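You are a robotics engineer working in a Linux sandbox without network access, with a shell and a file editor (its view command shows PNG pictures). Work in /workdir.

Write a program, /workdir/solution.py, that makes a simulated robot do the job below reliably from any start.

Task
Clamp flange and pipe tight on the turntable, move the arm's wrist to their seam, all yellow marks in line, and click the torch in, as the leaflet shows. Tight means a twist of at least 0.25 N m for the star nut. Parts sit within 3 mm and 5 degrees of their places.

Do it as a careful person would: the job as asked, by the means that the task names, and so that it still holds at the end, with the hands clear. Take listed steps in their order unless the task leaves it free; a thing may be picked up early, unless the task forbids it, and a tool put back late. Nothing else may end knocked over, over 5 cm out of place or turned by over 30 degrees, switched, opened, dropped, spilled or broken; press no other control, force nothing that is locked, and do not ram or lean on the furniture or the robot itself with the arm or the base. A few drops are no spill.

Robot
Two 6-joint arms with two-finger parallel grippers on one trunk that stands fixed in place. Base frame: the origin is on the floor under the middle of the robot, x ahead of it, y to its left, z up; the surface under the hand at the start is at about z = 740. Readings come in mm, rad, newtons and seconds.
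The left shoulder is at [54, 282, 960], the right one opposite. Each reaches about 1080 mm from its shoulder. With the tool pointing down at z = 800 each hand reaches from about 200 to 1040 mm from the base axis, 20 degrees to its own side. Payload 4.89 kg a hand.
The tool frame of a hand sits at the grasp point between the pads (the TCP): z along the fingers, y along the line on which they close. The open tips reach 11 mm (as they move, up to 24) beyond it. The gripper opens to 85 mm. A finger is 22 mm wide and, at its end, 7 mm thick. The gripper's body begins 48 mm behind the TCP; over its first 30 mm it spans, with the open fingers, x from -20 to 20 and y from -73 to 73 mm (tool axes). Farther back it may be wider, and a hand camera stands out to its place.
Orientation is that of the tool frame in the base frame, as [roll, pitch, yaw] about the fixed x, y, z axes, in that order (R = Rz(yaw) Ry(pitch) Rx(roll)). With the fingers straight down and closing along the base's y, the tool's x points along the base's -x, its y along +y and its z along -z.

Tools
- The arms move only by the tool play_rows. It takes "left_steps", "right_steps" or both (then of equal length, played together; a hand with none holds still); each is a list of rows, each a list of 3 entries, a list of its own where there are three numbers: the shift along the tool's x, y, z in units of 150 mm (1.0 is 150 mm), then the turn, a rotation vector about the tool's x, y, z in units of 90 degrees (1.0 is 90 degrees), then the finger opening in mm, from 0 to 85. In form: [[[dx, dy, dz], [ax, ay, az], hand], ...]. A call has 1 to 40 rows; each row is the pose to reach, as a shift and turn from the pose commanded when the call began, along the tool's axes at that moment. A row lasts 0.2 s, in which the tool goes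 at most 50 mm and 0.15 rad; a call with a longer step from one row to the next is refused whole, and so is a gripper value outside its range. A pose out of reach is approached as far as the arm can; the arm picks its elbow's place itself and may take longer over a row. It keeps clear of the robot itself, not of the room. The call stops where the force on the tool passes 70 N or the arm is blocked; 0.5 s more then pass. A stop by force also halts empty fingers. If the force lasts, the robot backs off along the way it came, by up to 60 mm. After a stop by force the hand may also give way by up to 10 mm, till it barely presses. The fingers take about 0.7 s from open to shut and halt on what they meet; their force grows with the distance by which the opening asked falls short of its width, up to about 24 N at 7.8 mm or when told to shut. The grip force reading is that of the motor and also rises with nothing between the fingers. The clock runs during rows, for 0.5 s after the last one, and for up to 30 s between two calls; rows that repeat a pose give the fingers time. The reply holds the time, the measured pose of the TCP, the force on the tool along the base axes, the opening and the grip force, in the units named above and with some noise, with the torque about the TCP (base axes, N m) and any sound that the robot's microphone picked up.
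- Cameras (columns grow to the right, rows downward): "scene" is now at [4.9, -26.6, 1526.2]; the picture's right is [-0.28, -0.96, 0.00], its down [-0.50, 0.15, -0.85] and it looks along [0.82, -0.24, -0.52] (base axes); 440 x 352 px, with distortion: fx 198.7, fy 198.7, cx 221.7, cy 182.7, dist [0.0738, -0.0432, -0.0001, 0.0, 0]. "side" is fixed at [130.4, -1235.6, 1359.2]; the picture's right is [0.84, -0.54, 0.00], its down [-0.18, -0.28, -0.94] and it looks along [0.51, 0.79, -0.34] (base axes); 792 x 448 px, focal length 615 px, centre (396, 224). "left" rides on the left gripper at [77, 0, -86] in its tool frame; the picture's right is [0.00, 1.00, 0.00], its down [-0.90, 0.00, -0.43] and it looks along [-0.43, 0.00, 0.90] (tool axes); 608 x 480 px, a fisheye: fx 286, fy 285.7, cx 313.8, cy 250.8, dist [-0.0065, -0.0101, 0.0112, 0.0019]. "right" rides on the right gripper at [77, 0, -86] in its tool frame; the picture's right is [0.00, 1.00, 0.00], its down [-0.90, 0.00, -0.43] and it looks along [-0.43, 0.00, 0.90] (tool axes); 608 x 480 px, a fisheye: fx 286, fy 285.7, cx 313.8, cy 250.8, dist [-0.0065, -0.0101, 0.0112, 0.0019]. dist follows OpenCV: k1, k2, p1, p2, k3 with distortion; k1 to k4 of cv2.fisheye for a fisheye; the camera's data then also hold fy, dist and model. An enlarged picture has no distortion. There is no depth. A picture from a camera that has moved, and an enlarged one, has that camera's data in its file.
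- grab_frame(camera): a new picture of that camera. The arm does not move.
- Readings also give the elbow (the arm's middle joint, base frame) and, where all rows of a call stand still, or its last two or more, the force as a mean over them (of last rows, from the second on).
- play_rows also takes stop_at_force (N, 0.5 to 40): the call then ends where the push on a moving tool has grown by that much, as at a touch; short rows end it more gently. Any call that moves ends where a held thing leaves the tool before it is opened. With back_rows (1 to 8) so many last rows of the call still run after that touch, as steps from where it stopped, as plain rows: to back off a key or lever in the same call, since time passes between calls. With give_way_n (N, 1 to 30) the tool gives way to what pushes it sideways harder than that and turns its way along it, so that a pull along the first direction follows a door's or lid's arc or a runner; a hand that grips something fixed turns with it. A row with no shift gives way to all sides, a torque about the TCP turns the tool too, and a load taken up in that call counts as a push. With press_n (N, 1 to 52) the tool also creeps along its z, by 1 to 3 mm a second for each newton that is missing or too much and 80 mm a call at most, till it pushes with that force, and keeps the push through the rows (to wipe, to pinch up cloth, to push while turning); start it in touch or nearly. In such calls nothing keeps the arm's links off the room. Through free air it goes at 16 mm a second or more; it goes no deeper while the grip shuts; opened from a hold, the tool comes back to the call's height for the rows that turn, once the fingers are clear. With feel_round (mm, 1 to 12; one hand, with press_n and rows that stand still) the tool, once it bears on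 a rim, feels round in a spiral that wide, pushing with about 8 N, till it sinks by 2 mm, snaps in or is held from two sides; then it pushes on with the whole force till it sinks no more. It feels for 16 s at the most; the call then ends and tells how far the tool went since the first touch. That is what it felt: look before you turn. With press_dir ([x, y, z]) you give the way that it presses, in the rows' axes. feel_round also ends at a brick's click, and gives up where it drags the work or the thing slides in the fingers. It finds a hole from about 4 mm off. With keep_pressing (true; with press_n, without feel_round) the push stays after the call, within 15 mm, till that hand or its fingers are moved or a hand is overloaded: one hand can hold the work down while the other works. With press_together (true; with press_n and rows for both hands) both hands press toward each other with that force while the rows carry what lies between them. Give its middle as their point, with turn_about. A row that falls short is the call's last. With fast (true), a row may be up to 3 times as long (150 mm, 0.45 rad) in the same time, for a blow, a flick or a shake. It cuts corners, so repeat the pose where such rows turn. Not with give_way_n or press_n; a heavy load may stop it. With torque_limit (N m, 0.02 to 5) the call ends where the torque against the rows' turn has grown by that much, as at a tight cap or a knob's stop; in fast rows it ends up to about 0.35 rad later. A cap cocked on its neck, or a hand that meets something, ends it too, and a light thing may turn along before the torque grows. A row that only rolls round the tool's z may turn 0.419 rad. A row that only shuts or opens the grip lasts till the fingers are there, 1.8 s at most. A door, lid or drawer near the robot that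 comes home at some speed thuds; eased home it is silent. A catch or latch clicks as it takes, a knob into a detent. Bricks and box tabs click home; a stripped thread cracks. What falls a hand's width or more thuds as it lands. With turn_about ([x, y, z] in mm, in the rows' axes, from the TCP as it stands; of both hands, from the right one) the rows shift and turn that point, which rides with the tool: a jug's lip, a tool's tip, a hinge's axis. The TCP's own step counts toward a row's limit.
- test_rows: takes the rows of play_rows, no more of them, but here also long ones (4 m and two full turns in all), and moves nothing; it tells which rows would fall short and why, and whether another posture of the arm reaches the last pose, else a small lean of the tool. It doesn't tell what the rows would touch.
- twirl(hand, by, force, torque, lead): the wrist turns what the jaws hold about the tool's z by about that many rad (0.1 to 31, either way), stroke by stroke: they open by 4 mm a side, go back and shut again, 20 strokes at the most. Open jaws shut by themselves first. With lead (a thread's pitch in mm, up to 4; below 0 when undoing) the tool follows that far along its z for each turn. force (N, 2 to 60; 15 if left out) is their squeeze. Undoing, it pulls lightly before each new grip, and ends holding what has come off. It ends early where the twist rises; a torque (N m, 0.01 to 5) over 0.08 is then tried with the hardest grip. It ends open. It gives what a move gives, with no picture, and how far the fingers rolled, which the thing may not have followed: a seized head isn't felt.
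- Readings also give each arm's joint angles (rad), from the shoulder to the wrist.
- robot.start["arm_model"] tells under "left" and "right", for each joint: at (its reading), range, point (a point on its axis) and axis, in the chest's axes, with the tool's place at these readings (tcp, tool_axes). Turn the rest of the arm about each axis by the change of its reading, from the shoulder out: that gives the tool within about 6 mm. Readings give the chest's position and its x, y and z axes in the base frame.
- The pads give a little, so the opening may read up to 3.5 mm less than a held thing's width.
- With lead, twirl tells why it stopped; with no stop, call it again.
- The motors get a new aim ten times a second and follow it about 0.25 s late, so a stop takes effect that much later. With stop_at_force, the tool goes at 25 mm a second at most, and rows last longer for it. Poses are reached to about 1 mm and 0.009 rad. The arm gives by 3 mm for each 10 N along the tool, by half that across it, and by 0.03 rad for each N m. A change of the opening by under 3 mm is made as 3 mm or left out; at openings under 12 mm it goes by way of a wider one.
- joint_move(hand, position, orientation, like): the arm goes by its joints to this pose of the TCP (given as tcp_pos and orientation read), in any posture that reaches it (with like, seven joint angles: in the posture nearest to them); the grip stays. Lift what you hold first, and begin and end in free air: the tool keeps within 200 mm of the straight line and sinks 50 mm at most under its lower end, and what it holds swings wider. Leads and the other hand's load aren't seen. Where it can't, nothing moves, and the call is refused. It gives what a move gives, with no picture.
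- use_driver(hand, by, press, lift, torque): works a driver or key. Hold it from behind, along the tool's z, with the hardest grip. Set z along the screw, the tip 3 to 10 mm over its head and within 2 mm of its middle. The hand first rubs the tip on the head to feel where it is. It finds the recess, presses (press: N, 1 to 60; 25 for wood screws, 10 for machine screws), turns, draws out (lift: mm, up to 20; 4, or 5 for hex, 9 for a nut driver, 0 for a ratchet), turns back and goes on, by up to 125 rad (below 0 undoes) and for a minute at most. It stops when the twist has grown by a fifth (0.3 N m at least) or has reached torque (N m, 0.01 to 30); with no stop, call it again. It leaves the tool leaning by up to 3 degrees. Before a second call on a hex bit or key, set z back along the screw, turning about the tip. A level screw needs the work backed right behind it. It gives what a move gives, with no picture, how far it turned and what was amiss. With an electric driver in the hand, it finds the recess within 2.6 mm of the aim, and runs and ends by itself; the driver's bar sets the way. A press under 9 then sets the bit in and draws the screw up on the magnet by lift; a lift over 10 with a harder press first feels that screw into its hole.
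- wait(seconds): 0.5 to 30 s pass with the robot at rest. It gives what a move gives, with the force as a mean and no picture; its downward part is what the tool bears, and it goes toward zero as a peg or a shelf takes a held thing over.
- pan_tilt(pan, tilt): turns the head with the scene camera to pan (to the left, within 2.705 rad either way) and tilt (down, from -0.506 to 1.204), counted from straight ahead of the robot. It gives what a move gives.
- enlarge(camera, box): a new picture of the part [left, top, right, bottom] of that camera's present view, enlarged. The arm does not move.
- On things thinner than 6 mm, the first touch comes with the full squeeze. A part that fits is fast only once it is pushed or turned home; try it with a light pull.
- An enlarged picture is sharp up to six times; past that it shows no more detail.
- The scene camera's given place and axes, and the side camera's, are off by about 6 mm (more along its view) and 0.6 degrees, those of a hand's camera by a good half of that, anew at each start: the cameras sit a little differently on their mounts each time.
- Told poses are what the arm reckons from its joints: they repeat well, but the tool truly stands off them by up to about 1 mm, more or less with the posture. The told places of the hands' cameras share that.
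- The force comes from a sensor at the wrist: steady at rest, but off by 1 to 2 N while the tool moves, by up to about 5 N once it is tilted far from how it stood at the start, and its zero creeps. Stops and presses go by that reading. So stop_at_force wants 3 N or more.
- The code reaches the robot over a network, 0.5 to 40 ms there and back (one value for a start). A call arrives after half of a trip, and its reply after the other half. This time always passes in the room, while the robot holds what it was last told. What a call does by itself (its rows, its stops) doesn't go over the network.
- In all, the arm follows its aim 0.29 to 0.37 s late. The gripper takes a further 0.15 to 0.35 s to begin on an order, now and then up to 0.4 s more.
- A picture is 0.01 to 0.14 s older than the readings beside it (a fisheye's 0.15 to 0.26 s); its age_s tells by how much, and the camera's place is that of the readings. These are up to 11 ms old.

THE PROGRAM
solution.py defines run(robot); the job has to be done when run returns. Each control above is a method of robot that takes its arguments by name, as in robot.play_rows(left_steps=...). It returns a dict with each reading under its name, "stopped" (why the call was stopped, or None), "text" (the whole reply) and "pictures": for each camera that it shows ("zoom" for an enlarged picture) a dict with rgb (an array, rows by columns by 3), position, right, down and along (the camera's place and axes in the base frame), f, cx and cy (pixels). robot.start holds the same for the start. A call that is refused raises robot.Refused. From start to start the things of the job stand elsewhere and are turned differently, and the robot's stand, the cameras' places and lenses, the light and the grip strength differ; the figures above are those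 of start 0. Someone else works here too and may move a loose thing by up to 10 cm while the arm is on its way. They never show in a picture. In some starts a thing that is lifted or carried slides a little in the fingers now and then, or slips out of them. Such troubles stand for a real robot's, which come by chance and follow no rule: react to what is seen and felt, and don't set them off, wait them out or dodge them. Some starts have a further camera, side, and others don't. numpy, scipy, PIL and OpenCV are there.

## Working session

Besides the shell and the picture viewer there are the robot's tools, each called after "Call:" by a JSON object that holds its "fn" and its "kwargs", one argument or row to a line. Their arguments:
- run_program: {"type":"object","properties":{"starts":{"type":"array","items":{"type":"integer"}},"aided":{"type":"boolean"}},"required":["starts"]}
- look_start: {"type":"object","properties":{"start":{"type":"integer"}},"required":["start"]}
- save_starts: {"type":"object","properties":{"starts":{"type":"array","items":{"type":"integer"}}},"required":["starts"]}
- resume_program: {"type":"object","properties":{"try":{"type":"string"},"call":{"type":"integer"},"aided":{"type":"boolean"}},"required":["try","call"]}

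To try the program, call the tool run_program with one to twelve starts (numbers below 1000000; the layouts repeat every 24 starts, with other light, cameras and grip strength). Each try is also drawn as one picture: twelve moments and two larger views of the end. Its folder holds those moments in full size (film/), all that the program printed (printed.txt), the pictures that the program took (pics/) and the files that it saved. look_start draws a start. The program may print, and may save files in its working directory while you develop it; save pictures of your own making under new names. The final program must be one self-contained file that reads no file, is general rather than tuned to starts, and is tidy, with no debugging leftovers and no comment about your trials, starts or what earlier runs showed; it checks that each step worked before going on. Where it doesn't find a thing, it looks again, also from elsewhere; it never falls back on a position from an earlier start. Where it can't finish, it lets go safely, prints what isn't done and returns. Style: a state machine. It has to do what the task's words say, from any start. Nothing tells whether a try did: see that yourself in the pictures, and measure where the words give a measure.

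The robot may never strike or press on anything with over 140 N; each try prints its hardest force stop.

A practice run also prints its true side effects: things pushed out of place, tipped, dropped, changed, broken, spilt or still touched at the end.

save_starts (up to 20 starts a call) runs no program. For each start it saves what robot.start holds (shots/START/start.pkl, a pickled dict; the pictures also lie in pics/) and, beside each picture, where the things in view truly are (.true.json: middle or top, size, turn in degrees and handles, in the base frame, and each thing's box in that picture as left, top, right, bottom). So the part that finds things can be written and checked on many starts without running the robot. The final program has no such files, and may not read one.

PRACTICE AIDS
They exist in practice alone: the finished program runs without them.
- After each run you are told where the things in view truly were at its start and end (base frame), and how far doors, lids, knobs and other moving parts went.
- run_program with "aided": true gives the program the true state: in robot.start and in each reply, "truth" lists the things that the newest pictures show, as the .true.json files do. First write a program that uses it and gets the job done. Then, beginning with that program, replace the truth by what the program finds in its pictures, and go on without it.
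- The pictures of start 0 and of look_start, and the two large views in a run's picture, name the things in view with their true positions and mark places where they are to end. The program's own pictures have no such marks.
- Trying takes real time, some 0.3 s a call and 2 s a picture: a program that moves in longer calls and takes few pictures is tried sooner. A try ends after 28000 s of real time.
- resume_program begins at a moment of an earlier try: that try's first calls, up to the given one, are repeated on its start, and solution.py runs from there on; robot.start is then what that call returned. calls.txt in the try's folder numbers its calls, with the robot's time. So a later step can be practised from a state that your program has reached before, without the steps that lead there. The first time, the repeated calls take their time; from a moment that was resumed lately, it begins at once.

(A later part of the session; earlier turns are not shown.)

```bash
cd /workdir && cat src/g_job.py
```

```text
# ---------------------------------------------------------------------------- the job

NUT_TORQUE = 0.4        # N m
THREAD_PITCH = 1.5
JOINT_SLACK = 1.5       # how far from its mark a joint may be seen to stand
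MOST_ATTEMPTS = 14      # at any one step


class Job:
    """The state machine. Each state is a method that returns the next one, or None at the end."""

    def __init__(self, robot):
        self.robot = robot
        self.right, self.left = Hand(robot, "right"), Hand(robot, "left")
        self.scene = self.planner = None
        self.step = None            # the thing or joint that is being worked on
        self.grasp = self.place = None
        self.attempts, self.searches = collections.Counter(), collections.Counter()
        self.fastened = set()       # the nut once it is tight, the torch once it has clicked

    def run(self):
        state = self.survey
        while state:
            note("==", state.__name__, self.step and self.step.name, state)
            try:
                state = state()
            except (Mishap, self.robot.Refused) as mishap:
                note("!! mishap", mishap)
                self.attempts[self.step] += 1
                if state == self.finish:
                    break
                state = self.recover if self.scene and self.attempts[self.step] <= MOST_ATTEMPTS else self.finish
        if undone := self.undone():
            print("Not done:", ", ".join(step.name for step in undone))

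    def undone(self):
        """The leaflet's steps that are still to do, in their order."""
        steps = [*PARTS, WRIST, FOREARM, UPPER_ARM, TORCH]
        if not self.scene:
            return steps
        return [step for step in steps if not (abs(self.scene.rig.angles[step.index] - step.goal) < JOINT_SLACK
                                               if step in JOINTS else step in self.scene.fitted)]

    # helpers

    def park(self, hand):
        goal = hand.leaning(on_bench([500, -450 * hand.inward], 380), 0)
        if length(hand.aim.p - goal.p) > 20:
            hand.travel(*(self.planner.route(hand, goal) if self.planner else [goal]))

    def go(self, hand, goal, grip=None):
        """Takes the hand to the goal by a free route, with the other hand out of the way."""
        self.park(self.left if hand is self.right else self.right)
        hand.grip = hand.grip if grip is None else grip
        hand.travel(*self.planner.route(hand, goal), step=30 if hand.load else 45)

    def lookout(self, x, y, height=390, lean=20):
        """A pose from which a hand's camera overlooks the bench ahead of that point of the rig."""
        return Pose(on_bench(self.scene.rig.base.at([x, y, 0]), height), turn(Y, -lean) @ DOWN)

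    def overlook(self, hand, x, y):
        self.go(hand, self.lookout(x, y), grip=85)
        return hand.look()

    @staticmethod
    def shut_on(hand, width, name):
        hand.set_fingers(0)
        if abs(hand.opening - width) > 5:
            raise Mishap(f"the fingers didn't close on the {name}")

    def lift(self, hand):
        """Lifts the load off the bench, or draws it off the stud or out of the socket."""
        thing = hand.load.thing
        gap, axis = self.scene.gap(thing, hand.aim @ hand.load.pose), self.scene.seat(thing).z
        if gap < way_out(thing) - 2:
            hand.travel(self.planner.withdrawn(hand.aim, hand.load, way_out(thing) - gap), step=10, stop_at_force=20)
        elif hand.aim.p[2] < BENCH + HOVER + 20:
            hand.travel(hand.aim.shifted(HOVER * Z), step=20)

    def line_up(self, mate):
        """Holds the load on the axis of its seat. Gives the tool's seated pose and how far short to stop."""
        hand, load = self.right, self.right.load
        seat, out = self.scene.seat(load.thing), way_out(load.thing)
        for _ in range(4):
            if not (delivery := self.planner.delivery(load)):
                raise Mishap(f"the {load.thing.name} can't be fitted in this grip")
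            self.go(hand, self.planner.withdrawn(delivery[0], load, out))
            before = load.pose
            view = hand.look_at((hand.pose @ before).at(load.thing.middle - 6 * Z), load.thing.radius + 18)
            offset = self.scene.measure_load(view, load, mate)
            if length(load.pose.p - before.p) < 4 and angle_between(load.pose.z, before.z) < 5:
                break
        held = hand.pose @ load.pose
        seated = hand.pose.turned(swing(held.z, seat.z), held.p).shifted(seat.p + offset - held.p)
        hand.travel(*(self.planner.withdrawn(seated, load, out + k) for k in (4, -6)), step=10)
        return seated, delivery[1]

    def look_at_arm(self):
        """Reads the joints from where the hand is, or else from a better place. True if they stand as believed."""
        hand, rig = self.right, self.scene.rig
        middle = (rig.socket.p + rig.fore.at(200 * Z)) / 2

        def as_believed(angles):
            return angles is not None and np.abs(angles - rig.angles).max() < JOINT_SLACK

        if length(hand.aim.p - middle) < 220 and as_believed(self.scene.read_joints(hand.look_at(middle, 110))):
            return True
        x, y, _ = rig.base.local(rig.socket.p)
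        lookouts = [self.lookout(x - back, y + aside, height=300, lean=25)
                    for aside in (-100, -180, 60) for back in (110, 40)]
        knob = rig.knobs[WRIST.index].at(WRIST_KNOB.cloud())
        lookouts.sort(key=lambda pose: hidden(knob, pose.at(CAMERA.p), self.scene.visible()).mean() > 0.6)
        for lookout in (pose for pose in lookouts if hand.reaches(pose)):
            self.go(hand, lookout, grip=85)
            if (angles := self.scene.read_joints(hand.look_at(middle, 130))) is not None:
                self.scene.rig = Rig(rig.base, angles)
                return as_believed(angles)
        raise Mishap("the teaching arm isn't to be seen")

    def sight_in(self, hand, overview, rig_doubt):
        """Calibrates the hand's camera by the overview and three views of the turntable. Gives the rig as seen."""
        rig, views = self.scene.rig, [overview]
        ways = [hand.leaning(rig.stud.at(270 * Z), lean).z for lean in (20, 30, 40, 50)]
        for roll in (-60, 0, 60):
            poses = [hand.rolled(rig.stud.at(110 * Z) - 170 * z, z, roll) for z in ways]
            if pose := next((pose for pose in poses if hand.reaches(pose)), None):
                self.go(hand, pose)
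                views += [hand.look(), hand.look_at(rig.stud.at(100 * Z), 85)]
        rig = calibrate(hand, views[:1] + views[1::2], rig, rig_doubt)
        rig = calibrate(hand, views, rig, rig_doubt / 3)
        note("calibrated", hand.side, hand.mount.round(2).tolist(), rig.base.p.round(2).tolist(), rig.base.x.round(4).tolist())
        return rig

    # states: finding things

    def survey(self):
        """Finds the rig and the torch stand, and how the hands' cameras sit on their mounts."""
        right, left = self.right, self.left
        self.park(left)
        for y in (-420, -150, -620, 50):
            right.travel(right.leaning(on_bench([650, y], 400), 20), grip=85)
            view = right.look()
            right.white = view.white = wood_colour(view)
            if rig := find_rig(view):
                break
        else:
            return self.finish
        self.scene = Scene(rig)
        self.planner = Planner(self.scene, right, left)
        self.scene.search(right, view, STAND)
        self.scene.rig = self.sight_in(right, view, rig_doubt=8)
        self.look_at_arm()
        view = self.overlook(left, -280, 480)
        left.white = wood_colour(view)
        self.sight_in(left, view, rig_doubt=2)
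        return self.take_stock

    def take_stock(self):
        """Finds the leaflet and the parts."""
        for hand, y in ((self.right, 240), (self.left, 480)):
            view = self.overlook(hand, -280, y)
            if not self.scene.leaflet:
                self.scene.find_leaflet(view)
            for part in PARTS:
                if part not in self.scene.loose:
                    self.scene.search(hand, view, part)
            if self.scene.leaflet and all(part in self.scene.loose for part in PARTS):
                break
        return self.next_step

    def next_step(self):
        if not (undone := self.undone()):
            return self.finish
        step = self.step = undone[0]
        self.attempts[step] += 1
        if self.attempts[step] > MOST_ATTEMPTS:
            return self.finish
        if step in JOINTS:
            return self.turn_joint
        if step not in self.scene.loose:
            return self.find
        gap = self.scene.gap(step, self.scene.loose[step])
        if step is NUT and gap < 15:
            return self.regrip_nut
        if step is TORCH and gap < 4:
            return self.check_seat if TORCH in self.fastened else self.click_in
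        return self.approach

    def find(self):
        """Looks for the thing from one place after another, and at last at its seat."""
        thing, right, left = self.step, self.right, self.left
        lookouts = [(right, -280, 240), (left, -280, 480), (right, -280, -120), (right, -170, 60), (right, -170, -260)]
        if thing is TORCH:
            lookouts = [lookouts[k] for k in (2, 4, 3, 0, 1)]
        first = self.searches[thing] % len(lookouts)
        self.searches[thing] += 1
        for hand, x, y in lookouts[first:] + lookouts[:first]:
            view = self.overlook(hand, x, y)
            if thing is TORCH and STAND in self.scene.loose:
                self.scene.inspect(hand, STAND, self.scene.loose[STAND])
            if self.scene.search(hand, view, thing, thorough=True):
                return self.approach
        self.attempts[thing] += 3
        return self.check_seat

    # states: taking things

    def approach(self):
        """Brings a hand over the thing and makes sure that it still lies there."""
        thing, looked = self.step, None
        for _ in range(5):
            self.grasp, self.place = self.planner.final_grasp(thing, self.scene.loose[thing]), None
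            if not self.grasp:
                self.grasp, self.place = self.planner.transfer(thing)
            hand, hover = self.grasp.hand, self.grasp.pose.shifted(HOVER * Z)
            if looked is hand and length(hover.p - hand.aim.p) < 12 and angle_of(hover.R.T @ hand.aim.R) < 16:
                hand.travel(hover, grip=self.grasp.opening)
                return self.pick
            self.go(hand, hover, grip=self.grasp.opening)
            expected, looked = self.scene.loose.pop(thing), hand
            if self.scene.gap(thing, expected) < np.inf:
                found = self.scene.find_at_seat(hand.look_at(expected.at(thing.middle), thing.radius + 22), thing)
            else:
                found = self.scene.inspect(hand, thing, expected) or self.scene.search(hand, hand.look(), thing)
            if not found:
                break
        return self.next_step

    def pick(self):
        grasp, thing = self.grasp, self.step
        hand = grasp.hand
        self.scene.loose.pop(thing)
        hand.move(grasp.pose, step=10, stop_at_force=6)
        if length(hand.pose.p - grasp.pose.p) > 4:
            raise Mishap(f"the fingers met something on their way to the {thing.name}")
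        grasp.load.pose = hand.pose.inverse() @ grasp.pose @ grasp.load.pose
        self.shut_on(hand, grasp.load.width, thing.name)
        hand.load = grasp.load
        self.lift(hand)
        return self.set_down if self.place else self.insert if thing is TORCH else self.thread

    def set_down(self):
        """Sets the thing down where the right hand can take it anew."""
        hand = self.grasp.hand
        load = hand.load
        self.go(hand, self.place.shifted(HOVER * Z))
        hand.travel(self.place.shifted(22 * Z), step=20)
        hand.move(self.place.shifted(-4 * Z), step=4, stop_at_force=4)
        self.scene.loose[load.thing] = (self.place @ load.pose).shifted((hand.pose.p - self.place.p) * [1, 1, 0])
        hand.set_fingers(min(load.width + 18, 85))
        hand.travel(self.place.shifted(HOVER * Z), step=25)
        return self.next_step

    # states: the turntable

    def thread(self):
        """Slides the part down the stud onto its seat."""
        hand, part, load = self.right, self.step, self.right.load
        mate = placed([TURNTABLE], self.scene.rig.stud) + self.scene.stack()
        for attempt in range(4):
            seated, short = self.line_up(mate)
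            rest = STUD_TOP - 4.5 - part.seat if part is NUT else short
            bottom = self.planner.withdrawn(seated, load, short or rest - 3)
            hand.move(bottom, step=5, stop_at_force=9)
            if attempt and hand.pose.p[2] - seated.p[2] > rest + 3:
                hand.move(hand.aim, rest=2, press_n=10, feel_round=3, press_dir=(hand.aim.R.T @ -Z).tolist())
                hand.move(bottom.shifted((hand.aim.p - bottom.p) * [1, 1, 0]), step=5, stop_at_force=9)
            note("thread: above seat", round(hand.pose.p[2] - seated.p[2], 1), "short", short, "side", (hand.pose.p - seated.p)[:2])
            if hand.pose.p[2] - seated.p[2] < rest + 3:
                if part is NUT:
                    return self.tighten
                hand.set_fingers(min(part.width + 16, 85))
                hand.travel(seated.shifted(way_out(part) * Z), step=25)
                return self.check_seat
            self.lift(hand)
        raise Mishap(f"the {part.name} doesn't go onto the stud")

    def regrip_nut(self):
        """Brings the open fingers round the nut that sits on the stud."""
        hand, nut = self.right, self.scene.loose[NUT]
        tool = hand.rolled(gripping(nut, *NUT.grips[0], NUT.width).p, -Z)
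        self.go(hand, hand.eased(tool.shifted(40 * Z), nut.p), grip=62)
        if hand.move(hand.eased(tool, nut.p), step=10, stop_at_force=6):
            raise Mishap("the fingers met something on their way to the star nut")
        return self.tighten

    def tighten(self):
        hand = self.right
        hand.load = None
        for _ in range(4):
            hand.read(self.robot.twirl(hand=hand.side, by=25, force=20, torque=NUT_TORQUE, lead=THREAD_PITCH))
            note(hand.reply["text"])
            hand.aim, hand.grip = hand.pose, round(hand.opening)
            if stop := hand.reply["stopped"]:
                if "twist" in stop:
                    self.fastened.add(NUT)
                hand.set_fingers(60)
                break
        hand.travel(hand.eased(hand.aim.shifted(45 * Z), hand.aim.p), step=25)
        return self.check_seat

    def check_seat(self):
        """Sees whether the thing is home."""
        hand, thing = self.right, self.step
        seat = self.scene.seat(thing)
        lookout = hand.leaning(on_bench(seat.p, 265 if thing is TORCH else 215), 20)
        if length(hand.aim.p - lookout.p) > 70 or hand.opening < 40:
            self.go(hand, lookout, grip=85)
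        if self.scene.find_at_seat(hand.look_at(seat.at(thing.middle), thing.radius + 30), thing):
            home = self.scene.gap(thing, self.scene.loose[thing]) < (4 if thing is TORCH else 2.5)
            if home and (thing in self.fastened or thing not in (NUT, TORCH)):
                del self.scene.loose[thing]
                self.scene.fitted.append(thing)
        if thing is TORCH:
            self.look_at_arm()
        return self.next_step

    # states: the teaching arm

    def turn_joint(self):
        """Turns the joint by its knob until it clicks in at its mark."""
        hand, joint = self.right, self.step
        tool, start = self.planner.knob_path(joint), self.scene.rig.angles[joint.index]
        way = np.sign(joint.goal - start)
        hover = tool(start).shifted(-HOVER * tool(start).z)
        self.go(hand, hover, grip=joint.width + 22)
        if not self.look_at_arm():
            return self.next_step
        self.go(hand, hover, grip=joint.width + 22)
        if hand.move(tool(start), step=10, stop_at_force=8):
            raise Mishap(f"the fingers met something on their way to the {joint.name}'s knob")
        self.shut_on(hand, joint.width, "knob")
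        if len(angles := np.arange(start, joint.goal - 5 * way, 3 * way)) > 1:
            hand.follow([tool(angle) for angle in angles[1:]], stop_at_force=30)
        for beyond in np.arange(4) + joint.lag:
            hand.move(tool(joint.goal + way * beyond), step=3, rest=1, stop_at_force=30)
            if hand.heard("click"):
                break
        self.scene.rig = self.scene.rig.bent(joint, joint.goal)
        hand.move(tool(joint.goal), step=3)
        hand.set_fingers(joint.width + 22)
        hand.travel(tool(joint.goal).shifted(-HOVER * hand.aim.z), step=25)
        self.look_at_arm()
        return self.next_step

    def insert(self):
        """Slides the torch into the socket as far as it goes freely."""
        hand, load, socket = self.right, self.right.load, self.scene.rig.socket
        for _ in range(3):
            seated, _ = self.line_up(placed([SOCKET], socket))
            hand.move(seated, step=5, stop_at_force=7)
            note("insert: gap", self.scene.gap(TORCH, hand.pose @ load.pose))
            if self.scene.gap(TORCH, hand.pose @ load.pose) < 5:
                hand.set_fingers(load.width + 16)
                self.scene.loose[TORCH] = self.scene.seat(TORCH)
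                hand.travel(hand.aim.shifted(-HOVER * hand.aim.z), step=25)
                return self.check_seat
            self.lift(hand)
        raise Mishap("the torch doesn't go into the socket")

    def click_in(self):
        """Pushes on the torch's collar until it snaps home."""
        hand, tool = self.right, self.planner.press_pose()
        self.go(hand, tool.shifted(30 * Z), grip=0)
        hand.move(tool.shifted(-4 * Z), step=3, stop_at_force=4)
        for force in range(24, 41, 4):
            hand.move(hand.aim, rest=4, press_n=force)
            if hand.heard("snap"):
                self.fastened.add(TORCH)
                break
        hand.move(hand.aim.shifted(50 * Z), step=10)
        return self.check_seat

    # states: trouble, and the end

    def recover(self):
        """Frees the hands after a mishap."""
        for hand in (self.right, self.left):
            if load := hand.load:
                self.lift(hand)
                places = (self.planner.placement(hand, load, tilt, hand.aim.p) for tilt in load.thing.rests)
                self.place = next(filter(None, places), None)
                return self.set_down if self.place else self.finish
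            if hand.aim.p[2] < BENCH + 300:
                hand.set_fingers(max(hand.grip, min(hand.opening + 20, 85)))
                hand.move(hand.aim.shifted(-40 * hand.aim.z), step=15, stop_at_force=15)
        if not self.step:
            return self.survey
        if self.step in JOINTS:
            self.look_at_arm()
            return self.next_step
        pose = self.scene.loose.get(self.step)
        if pose and self.scene.gap(self.step, pose) == np.inf:
            del self.scene.loose[self.step]
        return self.check_seat if length(self.right.aim.p - self.scene.seat(self.step).p) < 200 else self.next_step

    def finish(self):
        """Lowers whatever is still held until it stands on something, and takes the hands clear."""
        for hand in (self.right, self.left):
            if load := hand.load:
                hand.move(hand.aim.shifted((BENCH - hand.aim.p[2]) * Z), step=5, stop_at_force=5)
                hand.set_fingers(min(load.width + 18, 85))
                hand.travel(hand.aim.shifted(HOVER * Z), step=25)
            self.park(hand)


def run(robot):
    Job(robot).run()
```

```bash
cd /workdir && cat src/c_vision.py src/d_scene.py
```

```text
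# ---------------------------------------------------------------------------- pictures

# Colours are told apart by their hue, saturation and lightness against the bench's wood.
COLOURS = {"red": [(-33, 5), (0.45, 9), (-9, 9)], "copper": [(-58, -33), (0.42, 9), (-9, 9)],
           "brass": [(-90, -62), (0.48, 9), (-9, 9)], "green": [(-130, -92), (0.15, 0.6), (-0.7, 9)],
           "teal": [(-180, -130), (0.17, 9), (-9, -0.1)], "steel": [(-180, 180), (0, 0.14), (-0.7, 9)],
           "plate": [(-180, 180), (0, 0.15), (-0.9, 0)], "iron": [(-180, 180), (0, 0.36), (-9, -0.42)],
           "paper": [(-180, 180), (0, 0.14), (-0.35, 9)]}


class View:
    """A picture of a hand camera, with the camera's pose and the fingers that stand in its way."""

    def __init__(self, picture, tool, opening, mount, white):
        self.lens, self.tool, self.white = picture, tool, white
        self.rgb = np.asarray(picture["rgb"], np.float32)
        self.smooth = cv2.GaussianBlur(self.rgb, (0, 0), 1.0)
        self.size = np.array(self.rgb.shape[1::-1])
        self.told = Pose(tool.at(CAMERA.p), np.array([picture[k] for k in ("right", "down", "along")]).T)
        self.fingers = placed(fingers(round(opening)), tool)
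        self.calibrate(mount)

    def calibrate(self, mount):
        self.camera = self.told @ Pose(mount[:3], spin(mount[3:]))

    def tints(self):
        red, green, blue = np.log((cv2.GaussianBlur(self.rgb, (0, 0), 0.7) + 8) / (self.white + 8)).transpose(2, 0, 1)
        u, v = red - green + 0.1, blue - green - 0.24
        shade = np.dstack([np.degrees(np.arctan2(v, u)), np.hypot(u, v), (red + green + blue) / 3])
        return {name: np.float32(cv2.inRange(shade, *np.array(limits, float).T) > 0) for name, limits in COLOURS.items()}

    @functools.lru_cache(maxsize=4)
    def ridges(self, blur):
        """How clear an edge there is near each pixel, for eight directions of its normal."""
        image = cv2.GaussianBlur(self.rgb, (0, 0), blur)
        across, down = (cv2.Sobel(image, -1, *order) * blur / 8 for order in ((1, 0), (0, 1)))
        slopes = [length(across * np.cos(a) + down * np.sin(a)) for a in np.arange(8) * np.pi / 8]
        return np.array([np.tanh(np.maximum(slopes[k] - slopes[k - 4], 0) / 12) for k in range(8)], np.float32)

    def pixels(self, points):
        return project(self.lens, self.camera.local(points))

    def scale(self, point):
        """Pixels to the mm at that point."""
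        return self.lens["f"] / length(point - self.camera.p)

    def shows(self, points, blockers, margin=3):
        pixels = self.pixels(points)
        inside = ((pixels > margin) & (pixels < self.size - 1 - margin)).all(1)
        inside &= unit(self.camera.local(points))[:, 2] > 0.55
        inside[inside] = ~hidden(points[inside], self.camera.p, list(blockers) + self.fingers)
        return inside

    def outline(self, body, blockers=()):
        """The body's visible edges: their points on each shape, and all their pixels and normals."""
        edges = [shape.edges(pose.local(self.camera.p)) for shape, pose in body]
        points = np.vstack([pose.at(e[0]) for (_, pose), e in zip(body, edges)])
        tangents = np.vstack([e[1] @ pose.R.T for (_, pose), e in zip(body, edges)])
        seen = self.shows(points, body + list(blockers))
        pixels = self.pixels(points[seen])
        along = unit(self.pixels(points[seen] + 0.05 * tangents[seen]) - pixels)
        picks = np.split(seen, np.cumsum([len(e[0]) for e in edges])[:-1])
        return [e[0][pick] for e, pick in zip(edges, picks)], pixels, along[:, ::-1] * [-1, 1]

    def surface(self, body, blockers=()):
        """Points on the body's visible faces, by their colour."""
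        faces = {}
        for shape, pose in body:
            points, normals = pose.at(shape.skin[0]), shape.skin[1] @ pose.R.T
            points = points[(unit(self.camera.p - points) * normals).sum(1) > 0.4]
            points = points[self.shows(points, body + list(blockers))]
            if len(points) and shape.colour:
                faces.setdefault(shape.colour, []).append(points)
        return {colour: np.vstack(points) for colour, points in faces.items()}

    def spots(self, points):
        """The rows and columns in which the points show."""
        pixels = np.clip(self.pixels(points.reshape(-1, 3)).round(), 0, self.size - 1).astype(int)
        return pixels[:, 1].reshape(points.shape[:-1]), pixels[:, 0].reshape(points.shape[:-1])

    def colouring(self, body, shifts, blockers=()):
        """For each shift of the body, the share of its visible faces that have their colour."""
        hits = [self.tints[colour][self.spots(points + shifts[:, None])]
                for colour, points in self.surface(body, blockers).items()]
        return np.hstack(hits).mean(1) if hits else np.zeros(len(shifts))

    def likeness(self, body, shifts, slack, blockers=()):
        """For each shift of the body, how well it suits the picture if it may be off by the slack."""
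        edges, _, normals = self.outline(body, blockers)
        points = np.vstack([pose.at(p) for (_, pose), p in zip(body, edges)])
        if len(points) < 20:
            return np.zeros(len(shifts))
        some = np.linspace(0, len(points) - 1, min(len(points), 160)).astype(int)
        ways = np.round(np.arctan2(normals[some, 1], normals[some, 0]) * 8 / np.pi).astype(int) % 8
        ridges = self.ridges(max(round(slack * self.scale(points[0])), 1))
        edge = ridges[(ways, *self.spots(points[some] + shifts[:, None]))].sum(1) / (len(some) + 8)
        return edge + 0.4 * self.colouring(body, shifts, blockers)

    def snap(self, pixels, normals, width):
        """How far along each normal the nearest clear edge lies, and how much to trust it."""
        steps = np.arange(-width - 1, width + 1.01, 0.5)
        along = normals[:, ::-1] * [1, -1]
        strip = 0
        for side in (-2, 0, 2):
            at = (pixels[:, None] + steps[:, None] * normals[:, None] + side * along[:, None]).astype(np.float32)
            strip = strip + cv2.remap(self.smooth, at[..., 0], at[..., 1], cv2.INTER_CUBIC,
                                      borderMode=cv2.BORDER_REPLICATE) / 3
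        slope = length(strip[:, 2:] - strip[:, :-2])
        before, here, after, steps = slope[:, :-2], slope[:, 1:-1], slope[:, 2:], steps[2:-2]
        merit = np.minimum(here, 25) * np.exp(-0.5 * (steps / (0.6 * width)) ** 2)
        merit *= (here >= before) & (here > after) & (here > 3)
        best = np.arange(len(pixels)), merit.argmax(1)
        bend = np.minimum(before[best] - 2 * here[best] + after[best], -1e-6)
        offset = steps[best[1]] + np.clip(0.25 * (before[best] - after[best]) / bend, -0.5, 0.5)
        return offset, np.minimum(here[best] / 12, 1) * (merit[best] > 0)

    def support(self, body, blockers=()):
        """The share of the body's visible outline that lies on an edge in the picture."""
        _, pixels, normals = self.outline(body, blockers)
        if len(pixels) < 20:
            return 0.0
        offset, trust = self.snap(pixels, normals, 4)
        slack = 0.7 + 0.25 * self.scale(body[0][1].p)
        return float(np.mean((np.abs(offset) < slack) * np.minimum(2 * trust, 1)))

    def quality(self, body, blockers=()):
        """How surely the body is there, from 0 to 1.5, by its edges and its colours."""
        return self.support(body, blockers) + 0.5 * self.colouring(body, np.zeros((1, 3)), blockers)[0]


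def project(lens, points):
    """The pixels of points that are given in the camera's frame."""
    across, depth = points[:, :2], points[:, 2]
    if lens.get("model") == "fisheye":
        angle = np.arctan2(length(across), depth)
        radius = angle * np.polyval([*lens["dist"][::-1], 1], angle ** 2)
        across = unit(across) * radius[:, None]
    else:
        across = across / np.maximum(depth, 1)[:, None]
    return across * [lens["f"], lens.get("fy", lens["f"])] + [lens["cx"], lens["cy"]]


def lattice(reach, pitch, axes=(X, Y)):
    steps = np.arange(-(reach // pitch), reach // pitch + 1) * pitch
    return np.array(list(itertools.product(steps, repeat=len(axes)))) @ np.array(axes)


def match(view, guesses, build, shifts, slack, blockers=()):
    """The guess, and the shift of its body, that suit the picture best, and how well."""
    scores = np.array([view.likeness(build(guess), shifts, slack, blockers) for guess in guesses])
    best, shift = np.unravel_index(scores.argmax(), scores.shape)
    return guesses[best], shifts[shift], scores.max()


def fit(views, build, spread, widths, blockers=()):
    """The parameters at which build(parameters, view) gives a body that lies on the views' edges.

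    The parameters start at zero and are expected to stay within about their spread. The widths
    are the search widths for edges, in pixels, from round to round.
    """
    spread = np.asarray(spread, float)
    x = np.zeros(len(spread))
    for width in widths:
        rows, gaps, trusts = [], [], []
        for view in views:
            points, pixels, normals = view.outline(build(x, view), blockers)
            if not len(pixels):
                continue
            columns = []
            for step in np.eye(len(x)) * 0.02:
                moved = np.vstack([pose.at(p) for (_, pose), p in zip(build(x + step, view), points)])
                columns.append(((view.pixels(moved) - pixels) * normals).sum(1) / 0.02)
            gap, trust = view.snap(pixels, normals, width)
            rows.append(np.array(columns).T), gaps.append(gap), trusts.append(trust)
        if not rows:
            break
        slopes, gap, trust = np.vstack(rows), np.concatenate(gaps), np.concatenate(trusts)
        prior = (max(width / 2, 2) / spread) ** 2
        change = np.zeros(len(x))
        for softness in np.geomspace(width, max(width / 6, 0.5), 6):
            weight = trust ** 2 / (1 + ((gap - slopes @ change) / softness) ** 2)
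            weighted = slopes.T * weight
            change = np.linalg.solve(weighted @ slopes + np.diag(prior), weighted @ gap - prior * x)
        x += change
    return x


# ---------------------------------------------------------------------------- finding things

LIKELY, SURE = 0.55, 0.95       # a likeness that is worth a close look, and a quality that settles it


def nudged(pose, x, frame=np.eye(3)):
    """The pose, shifted by the first three numbers and turned by the last three, along the frame's axes."""
    return pose.turned(frame @ x[3:6], pose.p).shifted(frame @ x[:3])


def widths_for(view, point, doubt):
    """Search widths in pixels that start wide enough for a doubt of so many mm."""
    return np.geomspace(max(doubt * view.scale(point), 4), 2.5, 5).round()


def wood_colour(view):
    """The colour of the bench top, from its warm pixels that aren't overexposed."""
    points = on_bench(view.tool.p + 220 * X) + lattice(260, 6)
    rgb = view.smooth[view.spots(points[view.shows(points, [])])]
    warmth = np.log((rgb[:, 0] + 8) / (rgb[:, 2] + 8))
    wood = rgb[(warmth > 0.18) & (warmth < 0.6) & (rgb.max(1) < 253)]
    return np.percentile(wood, 60, axis=0) if len(wood) > 50 else np.median(rgb, axis=0)


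def patches(view, colour, middle, blockers):
    """The places on the bench, round the middle, where a patch of the colour stands out."""
    points = on_bench(middle, 12) + lattice(640, 5)
    tinted = view.tints[colour][view.spots(points)].reshape(round(len(points) ** 0.5), -1)
    contrast = cv2.GaussianBlur(tinted, (0, 0), 3) - cv2.GaussianBlur(tinted, (0, 0), 9)
    peaks = points[((contrast == cv2.dilate(contrast, np.ones((9, 9)))) & (contrast > 0.04)).ravel()]
    return peaks[view.shows(peaks, blockers)]


def find_rig(view):
    """The rig with its joints at their detents, or None."""
    guesses = [Rig(Pose(on_bench(view.tool.p + [ahead, aside, 0]), turn(Z, yaw)), [90, 45, 0])
               for ahead in (130, 280, 430) for aside in range(-450, 451, 150) for yaw in range(-28, 29, 7)]
    rig, shift, _ = match(view, guesses, Rig.fixed, lattice(75, 7.5), 4)
    guesses = [rig.changed(shift, yaw) for yaw in range(-6, 7, 2)]
    rig, shift, _ = match(view, guesses, Rig.fixed, lattice(21, 3), 1.5)
    rig = rig.changed(shift)
    x = fit([view], lambda x, _: rig.changed(x * [1, 1, 0], x[2]).fixed(), [5, 5, 3], (4, 3, 2))
    rig = find_detents(view, rig.changed(x * [1, 1, 0], x[2]))
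    return rig if view.support(rig.fixed(), rig.arm()) > 0.45 else None


def find_detents(view, rig):
    for joint in JOINTS * 2:
        guesses = [rig.bent(joint, angle) for angle in joint.detents]
        rig = match(view, guesses, Rig.arm, lattice(4, 2), 2, rig.fixed())[0]
    return rig


def calibrate(hand, views, rig, rig_doubt):
    """Finds how the hand's camera sits on its mount, and the rig's exact place, from views of the rig."""
    def build(x, view):
        seen_from = view.camera @ (view.told @ Pose(x[:3], spin(x[3:6]))).inverse()
        return [(shape, seen_from @ pose) for shape, pose in rig.changed(x[6:9], x[9]).body()]

    for view in views:
        view.calibrate(np.zeros(6))
    spread = [3, 3, 3, 0.35, 0.35, 0.35] + [rig_doubt * k for k in (1, 1, 0.1, 0.1)]
    x = fit(views, build, spread, (12, 8, 6, 4, 3, 2.5, 2.5))
    hand.mount = x[:6]
    for view in views:
        view.calibrate(hand.mount)
    return rig.changed(x[6:9], x[9])


def in_sight(view, thing, pose, blockers):
    """One if enough of the thing shows in the view to judge it by, and more than one line of it; else less."""
    normals = view.outline(thing.body(pose), blockers)[2]
    roundness = np.linalg.eigvalsh(normals.T @ normals / max(len(normals), 1))[0]
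    return min(view.shows(pose.at(thing.points), blockers).mean() / 0.6, roundness / 0.15, 1)


def rough_rest(view, thing, spot, tilts, blockers):
    """How well the thing suits the view, resting near the spot: with its place, tilt, yaw and bearing."""
    yaws = range(0, 360, 4 if thing is TORCH else 15)
    guesses = [(tilt, yaw, bearing) for tilt in tilts for yaw in (yaws if tilt % 180 else (0,))
               for bearing in thing.bearings]
    angles, shift, score = match(view, guesses, lambda angles: thing.body(thing.resting(spot, *angles)),
                                 lattice(66 if thing is STAND else 22, 2), 1.5, blockers)
    return score * in_sight(view, thing, thing.resting(spot + shift, *angles), blockers), spot + shift, np.array(angles)


class Scene:
    """What is known of the things on the bench."""

    def __init__(self, rig):
        self.rig, self.leaflet = rig, None
        self.loose = {}         # the poses of the things that lie about
        self.fitted = []        # the parts that sit on the stud, and the torch once it is in

    def seat(self, thing):
        if thing is TORCH:
            return self.rig.socket @ Pose(15 * Z)
        return self.rig.stud @ Pose(thing.seat * Z)

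    def gap(self, thing, pose):
        """How far out of its seat the thing is at that pose; infinite if it isn't on the way in."""
        offset = self.seat(thing).local(pose.p)
        return offset[2] if length(offset[:2]) < 12 and offset[2] > -5 else np.inf

    def stack(self):
        return [item for part in self.fitted if part is not TORCH for item in part.body(self.seat(part))]

    def torch_in_socket(self):
        return TORCH in self.fitted or TORCH in self.loose and self.gap(TORCH, self.loose[TORCH]) < 4

    def arm(self, rig, without=None):
        carries = without is not TORCH and self.torch_in_socket()
        return rig.arm() + (TORCH.body(rig.socket @ Pose(15 * Z)) if carries else [])

    def clutter(self, without=None):
        body = placed(LEAFLET, self.leaflet) if self.leaflet else []
        return body + [item for thing, pose in self.loose.items() for item in thing.body(pose)
                       if thing is not without and not (thing is TORCH and self.torch_in_socket())]

    def visible(self, without=None):
        """All that can hide something."""
        return self.rig.fixed() + self.arm(self.rig, without) + self.stack() + self.clutter(without)

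    def floor(self, point):
        """The point of the rig's plate or of the bench's free front part under that point, or None."""
        local = (self.rig.base.local(point) * [1, 1, 0])[None]
        if BENCH_TOP.distance(local - Z)[0] > 0 or BENCH_BACK[0].distance(local + Z)[0] < 0:
            return None
        return on_bench(point, PLATE.high[2] if PLATE.distance(local + Z)[0] < 0 else 0)

    def find_leaflet(self, view):
        def standing(point, yaw, lean):
            return Pose(point, turn(Z, yaw) @ turn(Y, lean - 90))

        sheet, blockers = functools.partial(placed, LEAFLET), self.rig.body()
        guesses = [standing(self.rig.base.at([x, y, 0]), yaw, 23)
                   for yaw in range(-24, 25, 4) for x in (50, 170) for y in range(130, 620, 120)]
        pose, shift, _ = match(view, guesses, sheet, lattice(60, 6), 4, blockers)
        guesses = [standing(pose.p + shift, np.degrees(np.arctan2(-pose.y[0], pose.y[1])) + yaw, lean)
                   for yaw in range(-6, 7, 2) for lean in range(17, 30, 3)]
        pose, shift, score = match(view, guesses, sheet, lattice(21, 3), 2, blockers)
        if score > 0.75:
            self.leaflet = pose.shifted(shift)

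    def search(self, hand, view, thing, thorough=False):
        """Looks closely at the likeliest places for the thing in the view. True if it is at one of them."""
        blockers = self.visible(without=thing)
        spots = list(patches(view, thing.colour, self.rig.base.at(BENCH_TOP.middle), blockers))
        if thorough and thing in (FLANGE, PIPE):
            tiles = PLATE.middle + lattice(180, 36)
            spots += list(self.rig.base.at(tiles[PLATE.distance(tiles) < 0]))
        spots = [spot for spot in map(self.floor, spots) if spot is not None]
        tilts = thing.rests if thorough else thing.rests[:1]
        ranked = sorted((rough_rest(view, thing, spot, tilts, blockers) for spot in spots), key=lambda r: -r[0])
        return any(self.inspect(hand, thing, thing.resting(point, *angles))
                   for score, point, angles in ranked[:3] if score > LIKELY)

    def inspect(self, hand, thing, expected):
        """Looks closely where the thing is expected and notes its pose. True if it is there."""
        return self.identify(hand.look_at(expected.at(thing.middle), thing.radius + 22), thing, expected)

    def identify(self, view, thing, expected):
        blockers, spot = self.visible(without=thing), self.floor(expected.at(thing.middle))
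        if spot is None:
            return False
        spot = on_bench(expected.at(thing.cue * Z), spot[2] - BENCH)
        sightings = []
        for tilt in thing.rests:
            _, point, angles = rough_rest(view, thing, spot, [tilt], blockers)
            spread = [3, 3, 1, 3, 6, 6] if tilt % 180 else [3, 3, 0.1, 0.1, 0.1, 6]
            x = fit([view], lambda x, _: thing.body(thing.resting(point + x[:3], *angles + x[3:])), spread,
                    widths_for(view, point, 4), blockers)
            pose = thing.resting(point + x[:3], *angles + x[3:])
            quality = view.quality(thing.body(pose), blockers) * in_sight(view, thing, pose, blockers)
            sunk = clearance(pose.at(thing.points), placed([PLATE, COLUMN], self.rig.base)) < -4
            sightings.append((quality - 0.1 * (tilt != thing.rests[0]) - 0.2 * sunk, pose))
        quality, pose = max(sightings, key=lambda sighting: sighting[0])
        note("identify", thing.name, [round(float(s[0]), 2) for s in sightings], pose.p, pose.z)
        if quality > SURE:
            self.loose[thing] = pose
        return quality > SURE

    def find_at_seat(self, view, thing):
        """Notes the thing's pose if it is on the stud or in the socket, home, stuck or cocked. True if it is."""
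        seat, blockers = self.seat(thing), self.visible(without=thing)
        self.loose.pop(thing, None)
        gaps = np.arange(0, thing.guide - thing.seat + 5, 4)
        straight = [about_axis(seat, bearing).shifted(gap * seat.z) for gap in gaps for bearing in thing.bearings]
        cocked = [seat @ Pose(gap * Z, turn(turn(Z, way) @ X, tilt))
                  for gap in gaps for way in range(0, 360, 30) for tilt in (6, 14, 22)]
        searches = [(straight, lattice(2, 1, [seat.z]), [0.6, 0.6, 2, 1, 1, 6])]
        if thing in (FLANGE, PIPE):
            searches.append((cocked, lattice(8, 2), [2, 2, 2, 5, 5, 6]))
        for guesses, shifts, spread in searches:
            pose, shift, _ = match(view, guesses, thing.body, shifts, 1, blockers)
            pose = pose.shifted(shift)
            x = fit([view], lambda x, _: thing.body(nudged(pose, x, seat.R)), spread,
                    widths_for(view, pose.p, 2.5), blockers)
            pose = nudged(pose, x, seat.R)
            quality = view.quality(thing.body(pose), blockers)
            note("at seat", thing.name, round(quality, 2), seat.local(pose.p), np.round(pose.z, 3).tolist())
            if quality > SURE:
                self.loose[thing] = pose
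                return True
        return False

    def read_joints(self, view):
        """The angles of the teaching arm's joints, or None if the view doesn't show them and the wrist's knob."""
        blockers, sightings = self.rig.fixed() + self.stack() + self.clutter(), []
        near = [angle + np.arange(-4, 5, 2) for angle in self.rig.angles]
        anywhere = [range(joint.detents.start, joint.detents.stop, 3) for joint in JOINTS]
        for ranges, doubt in ((near, 0), (anywhere, 0.05)):
            rig = self.rig
            for joint in JOINTS * 2:
                guesses = [rig.bent(joint, angle) for angle in ranges[joint.index]]
                rig = match(view, guesses, self.arm, np.zeros((1, 3)), 2, blockers)[0]
            x = fit([view], lambda x, _: self.arm(rig.changed(x[3:], bends=x[:3])), [3, 3, 3, 0.3, 0.3, 0.3],
                    widths_for(view, rig.socket.p, 4), blockers)
            rig = rig.changed(x[3:], bends=x[:3])
            support = view.support(self.arm(rig), blockers)
            knob = view.quality([(WRIST_KNOB, rig.knobs[WRIST.index])], blockers + self.arm(rig))
            note("joints", rig.angles, x[3:], round(support, 2), round(knob, 2))
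            if support > 0.45 and knob > 0.8:
                sightings.append((support + knob - doubt, rig.angles))
        if not sightings:
            return None
        angles = max(sightings, key=lambda sighting: sighting[0])[1]
        detents = np.round(angles / 15) * 15
        return np.where(np.abs(angles - detents) < DETENT_PULL, detents, angles)

    def measure_load(self, view, load, mate):
        """Notes how the load sits in the fingers; gives how far off its mate seems in the same view."""
        thing, tool = load.thing, view.tool
        shifts = np.vstack([lattice(12, 1, (tool.x, tool.z)) + k * tool.y for k in (-1, 0, 1)])

        def moved(pose, x):
            return about_axis(nudged(pose, x, tool.R), x[9])

        sightings = []
        for middle in (0, 8, -8, 16, -16, 24, -24):
            guesses = [about_axis((tool @ load.pose).turned((middle + k) * tool.y, tool.at(10 * Z)), bearing)
                       for k in (-3, 0, 3) for bearing in thing.bearings]
            pose, shift, _ = match(view, guesses, thing.body, shifts, 0.7)
            pose = pose.shifted(shift)
            x = fit([view], lambda x, _: thing.body(moved(pose, x)) + [(s, p.shifted(x[6:9])) for s, p in mate],
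                    [6, 1, 6, 1, 4, 1, 0.5, 0.5, 0.3, 6], widths_for(view, pose.p, 2))
            sightings.append((view.quality(thing.body(moved(pose, x))) - 0.004 * abs(middle), moved(pose, x), x[6:9]))
        quality, pose, offset = max(sightings, key=lambda sighting: sighting[0])
        note("load", thing.name, [round(float(s[0]), 2) for s in sightings], "moved", (tool.inverse() @ pose).p - load.pose.p,
             tool.R.T @ swing((tool @ load.pose).z, pose.z), "mate", offset)
        if quality > SURE - 0.1:
            load.pose = tool.inverse() @ pose
        return offset
```

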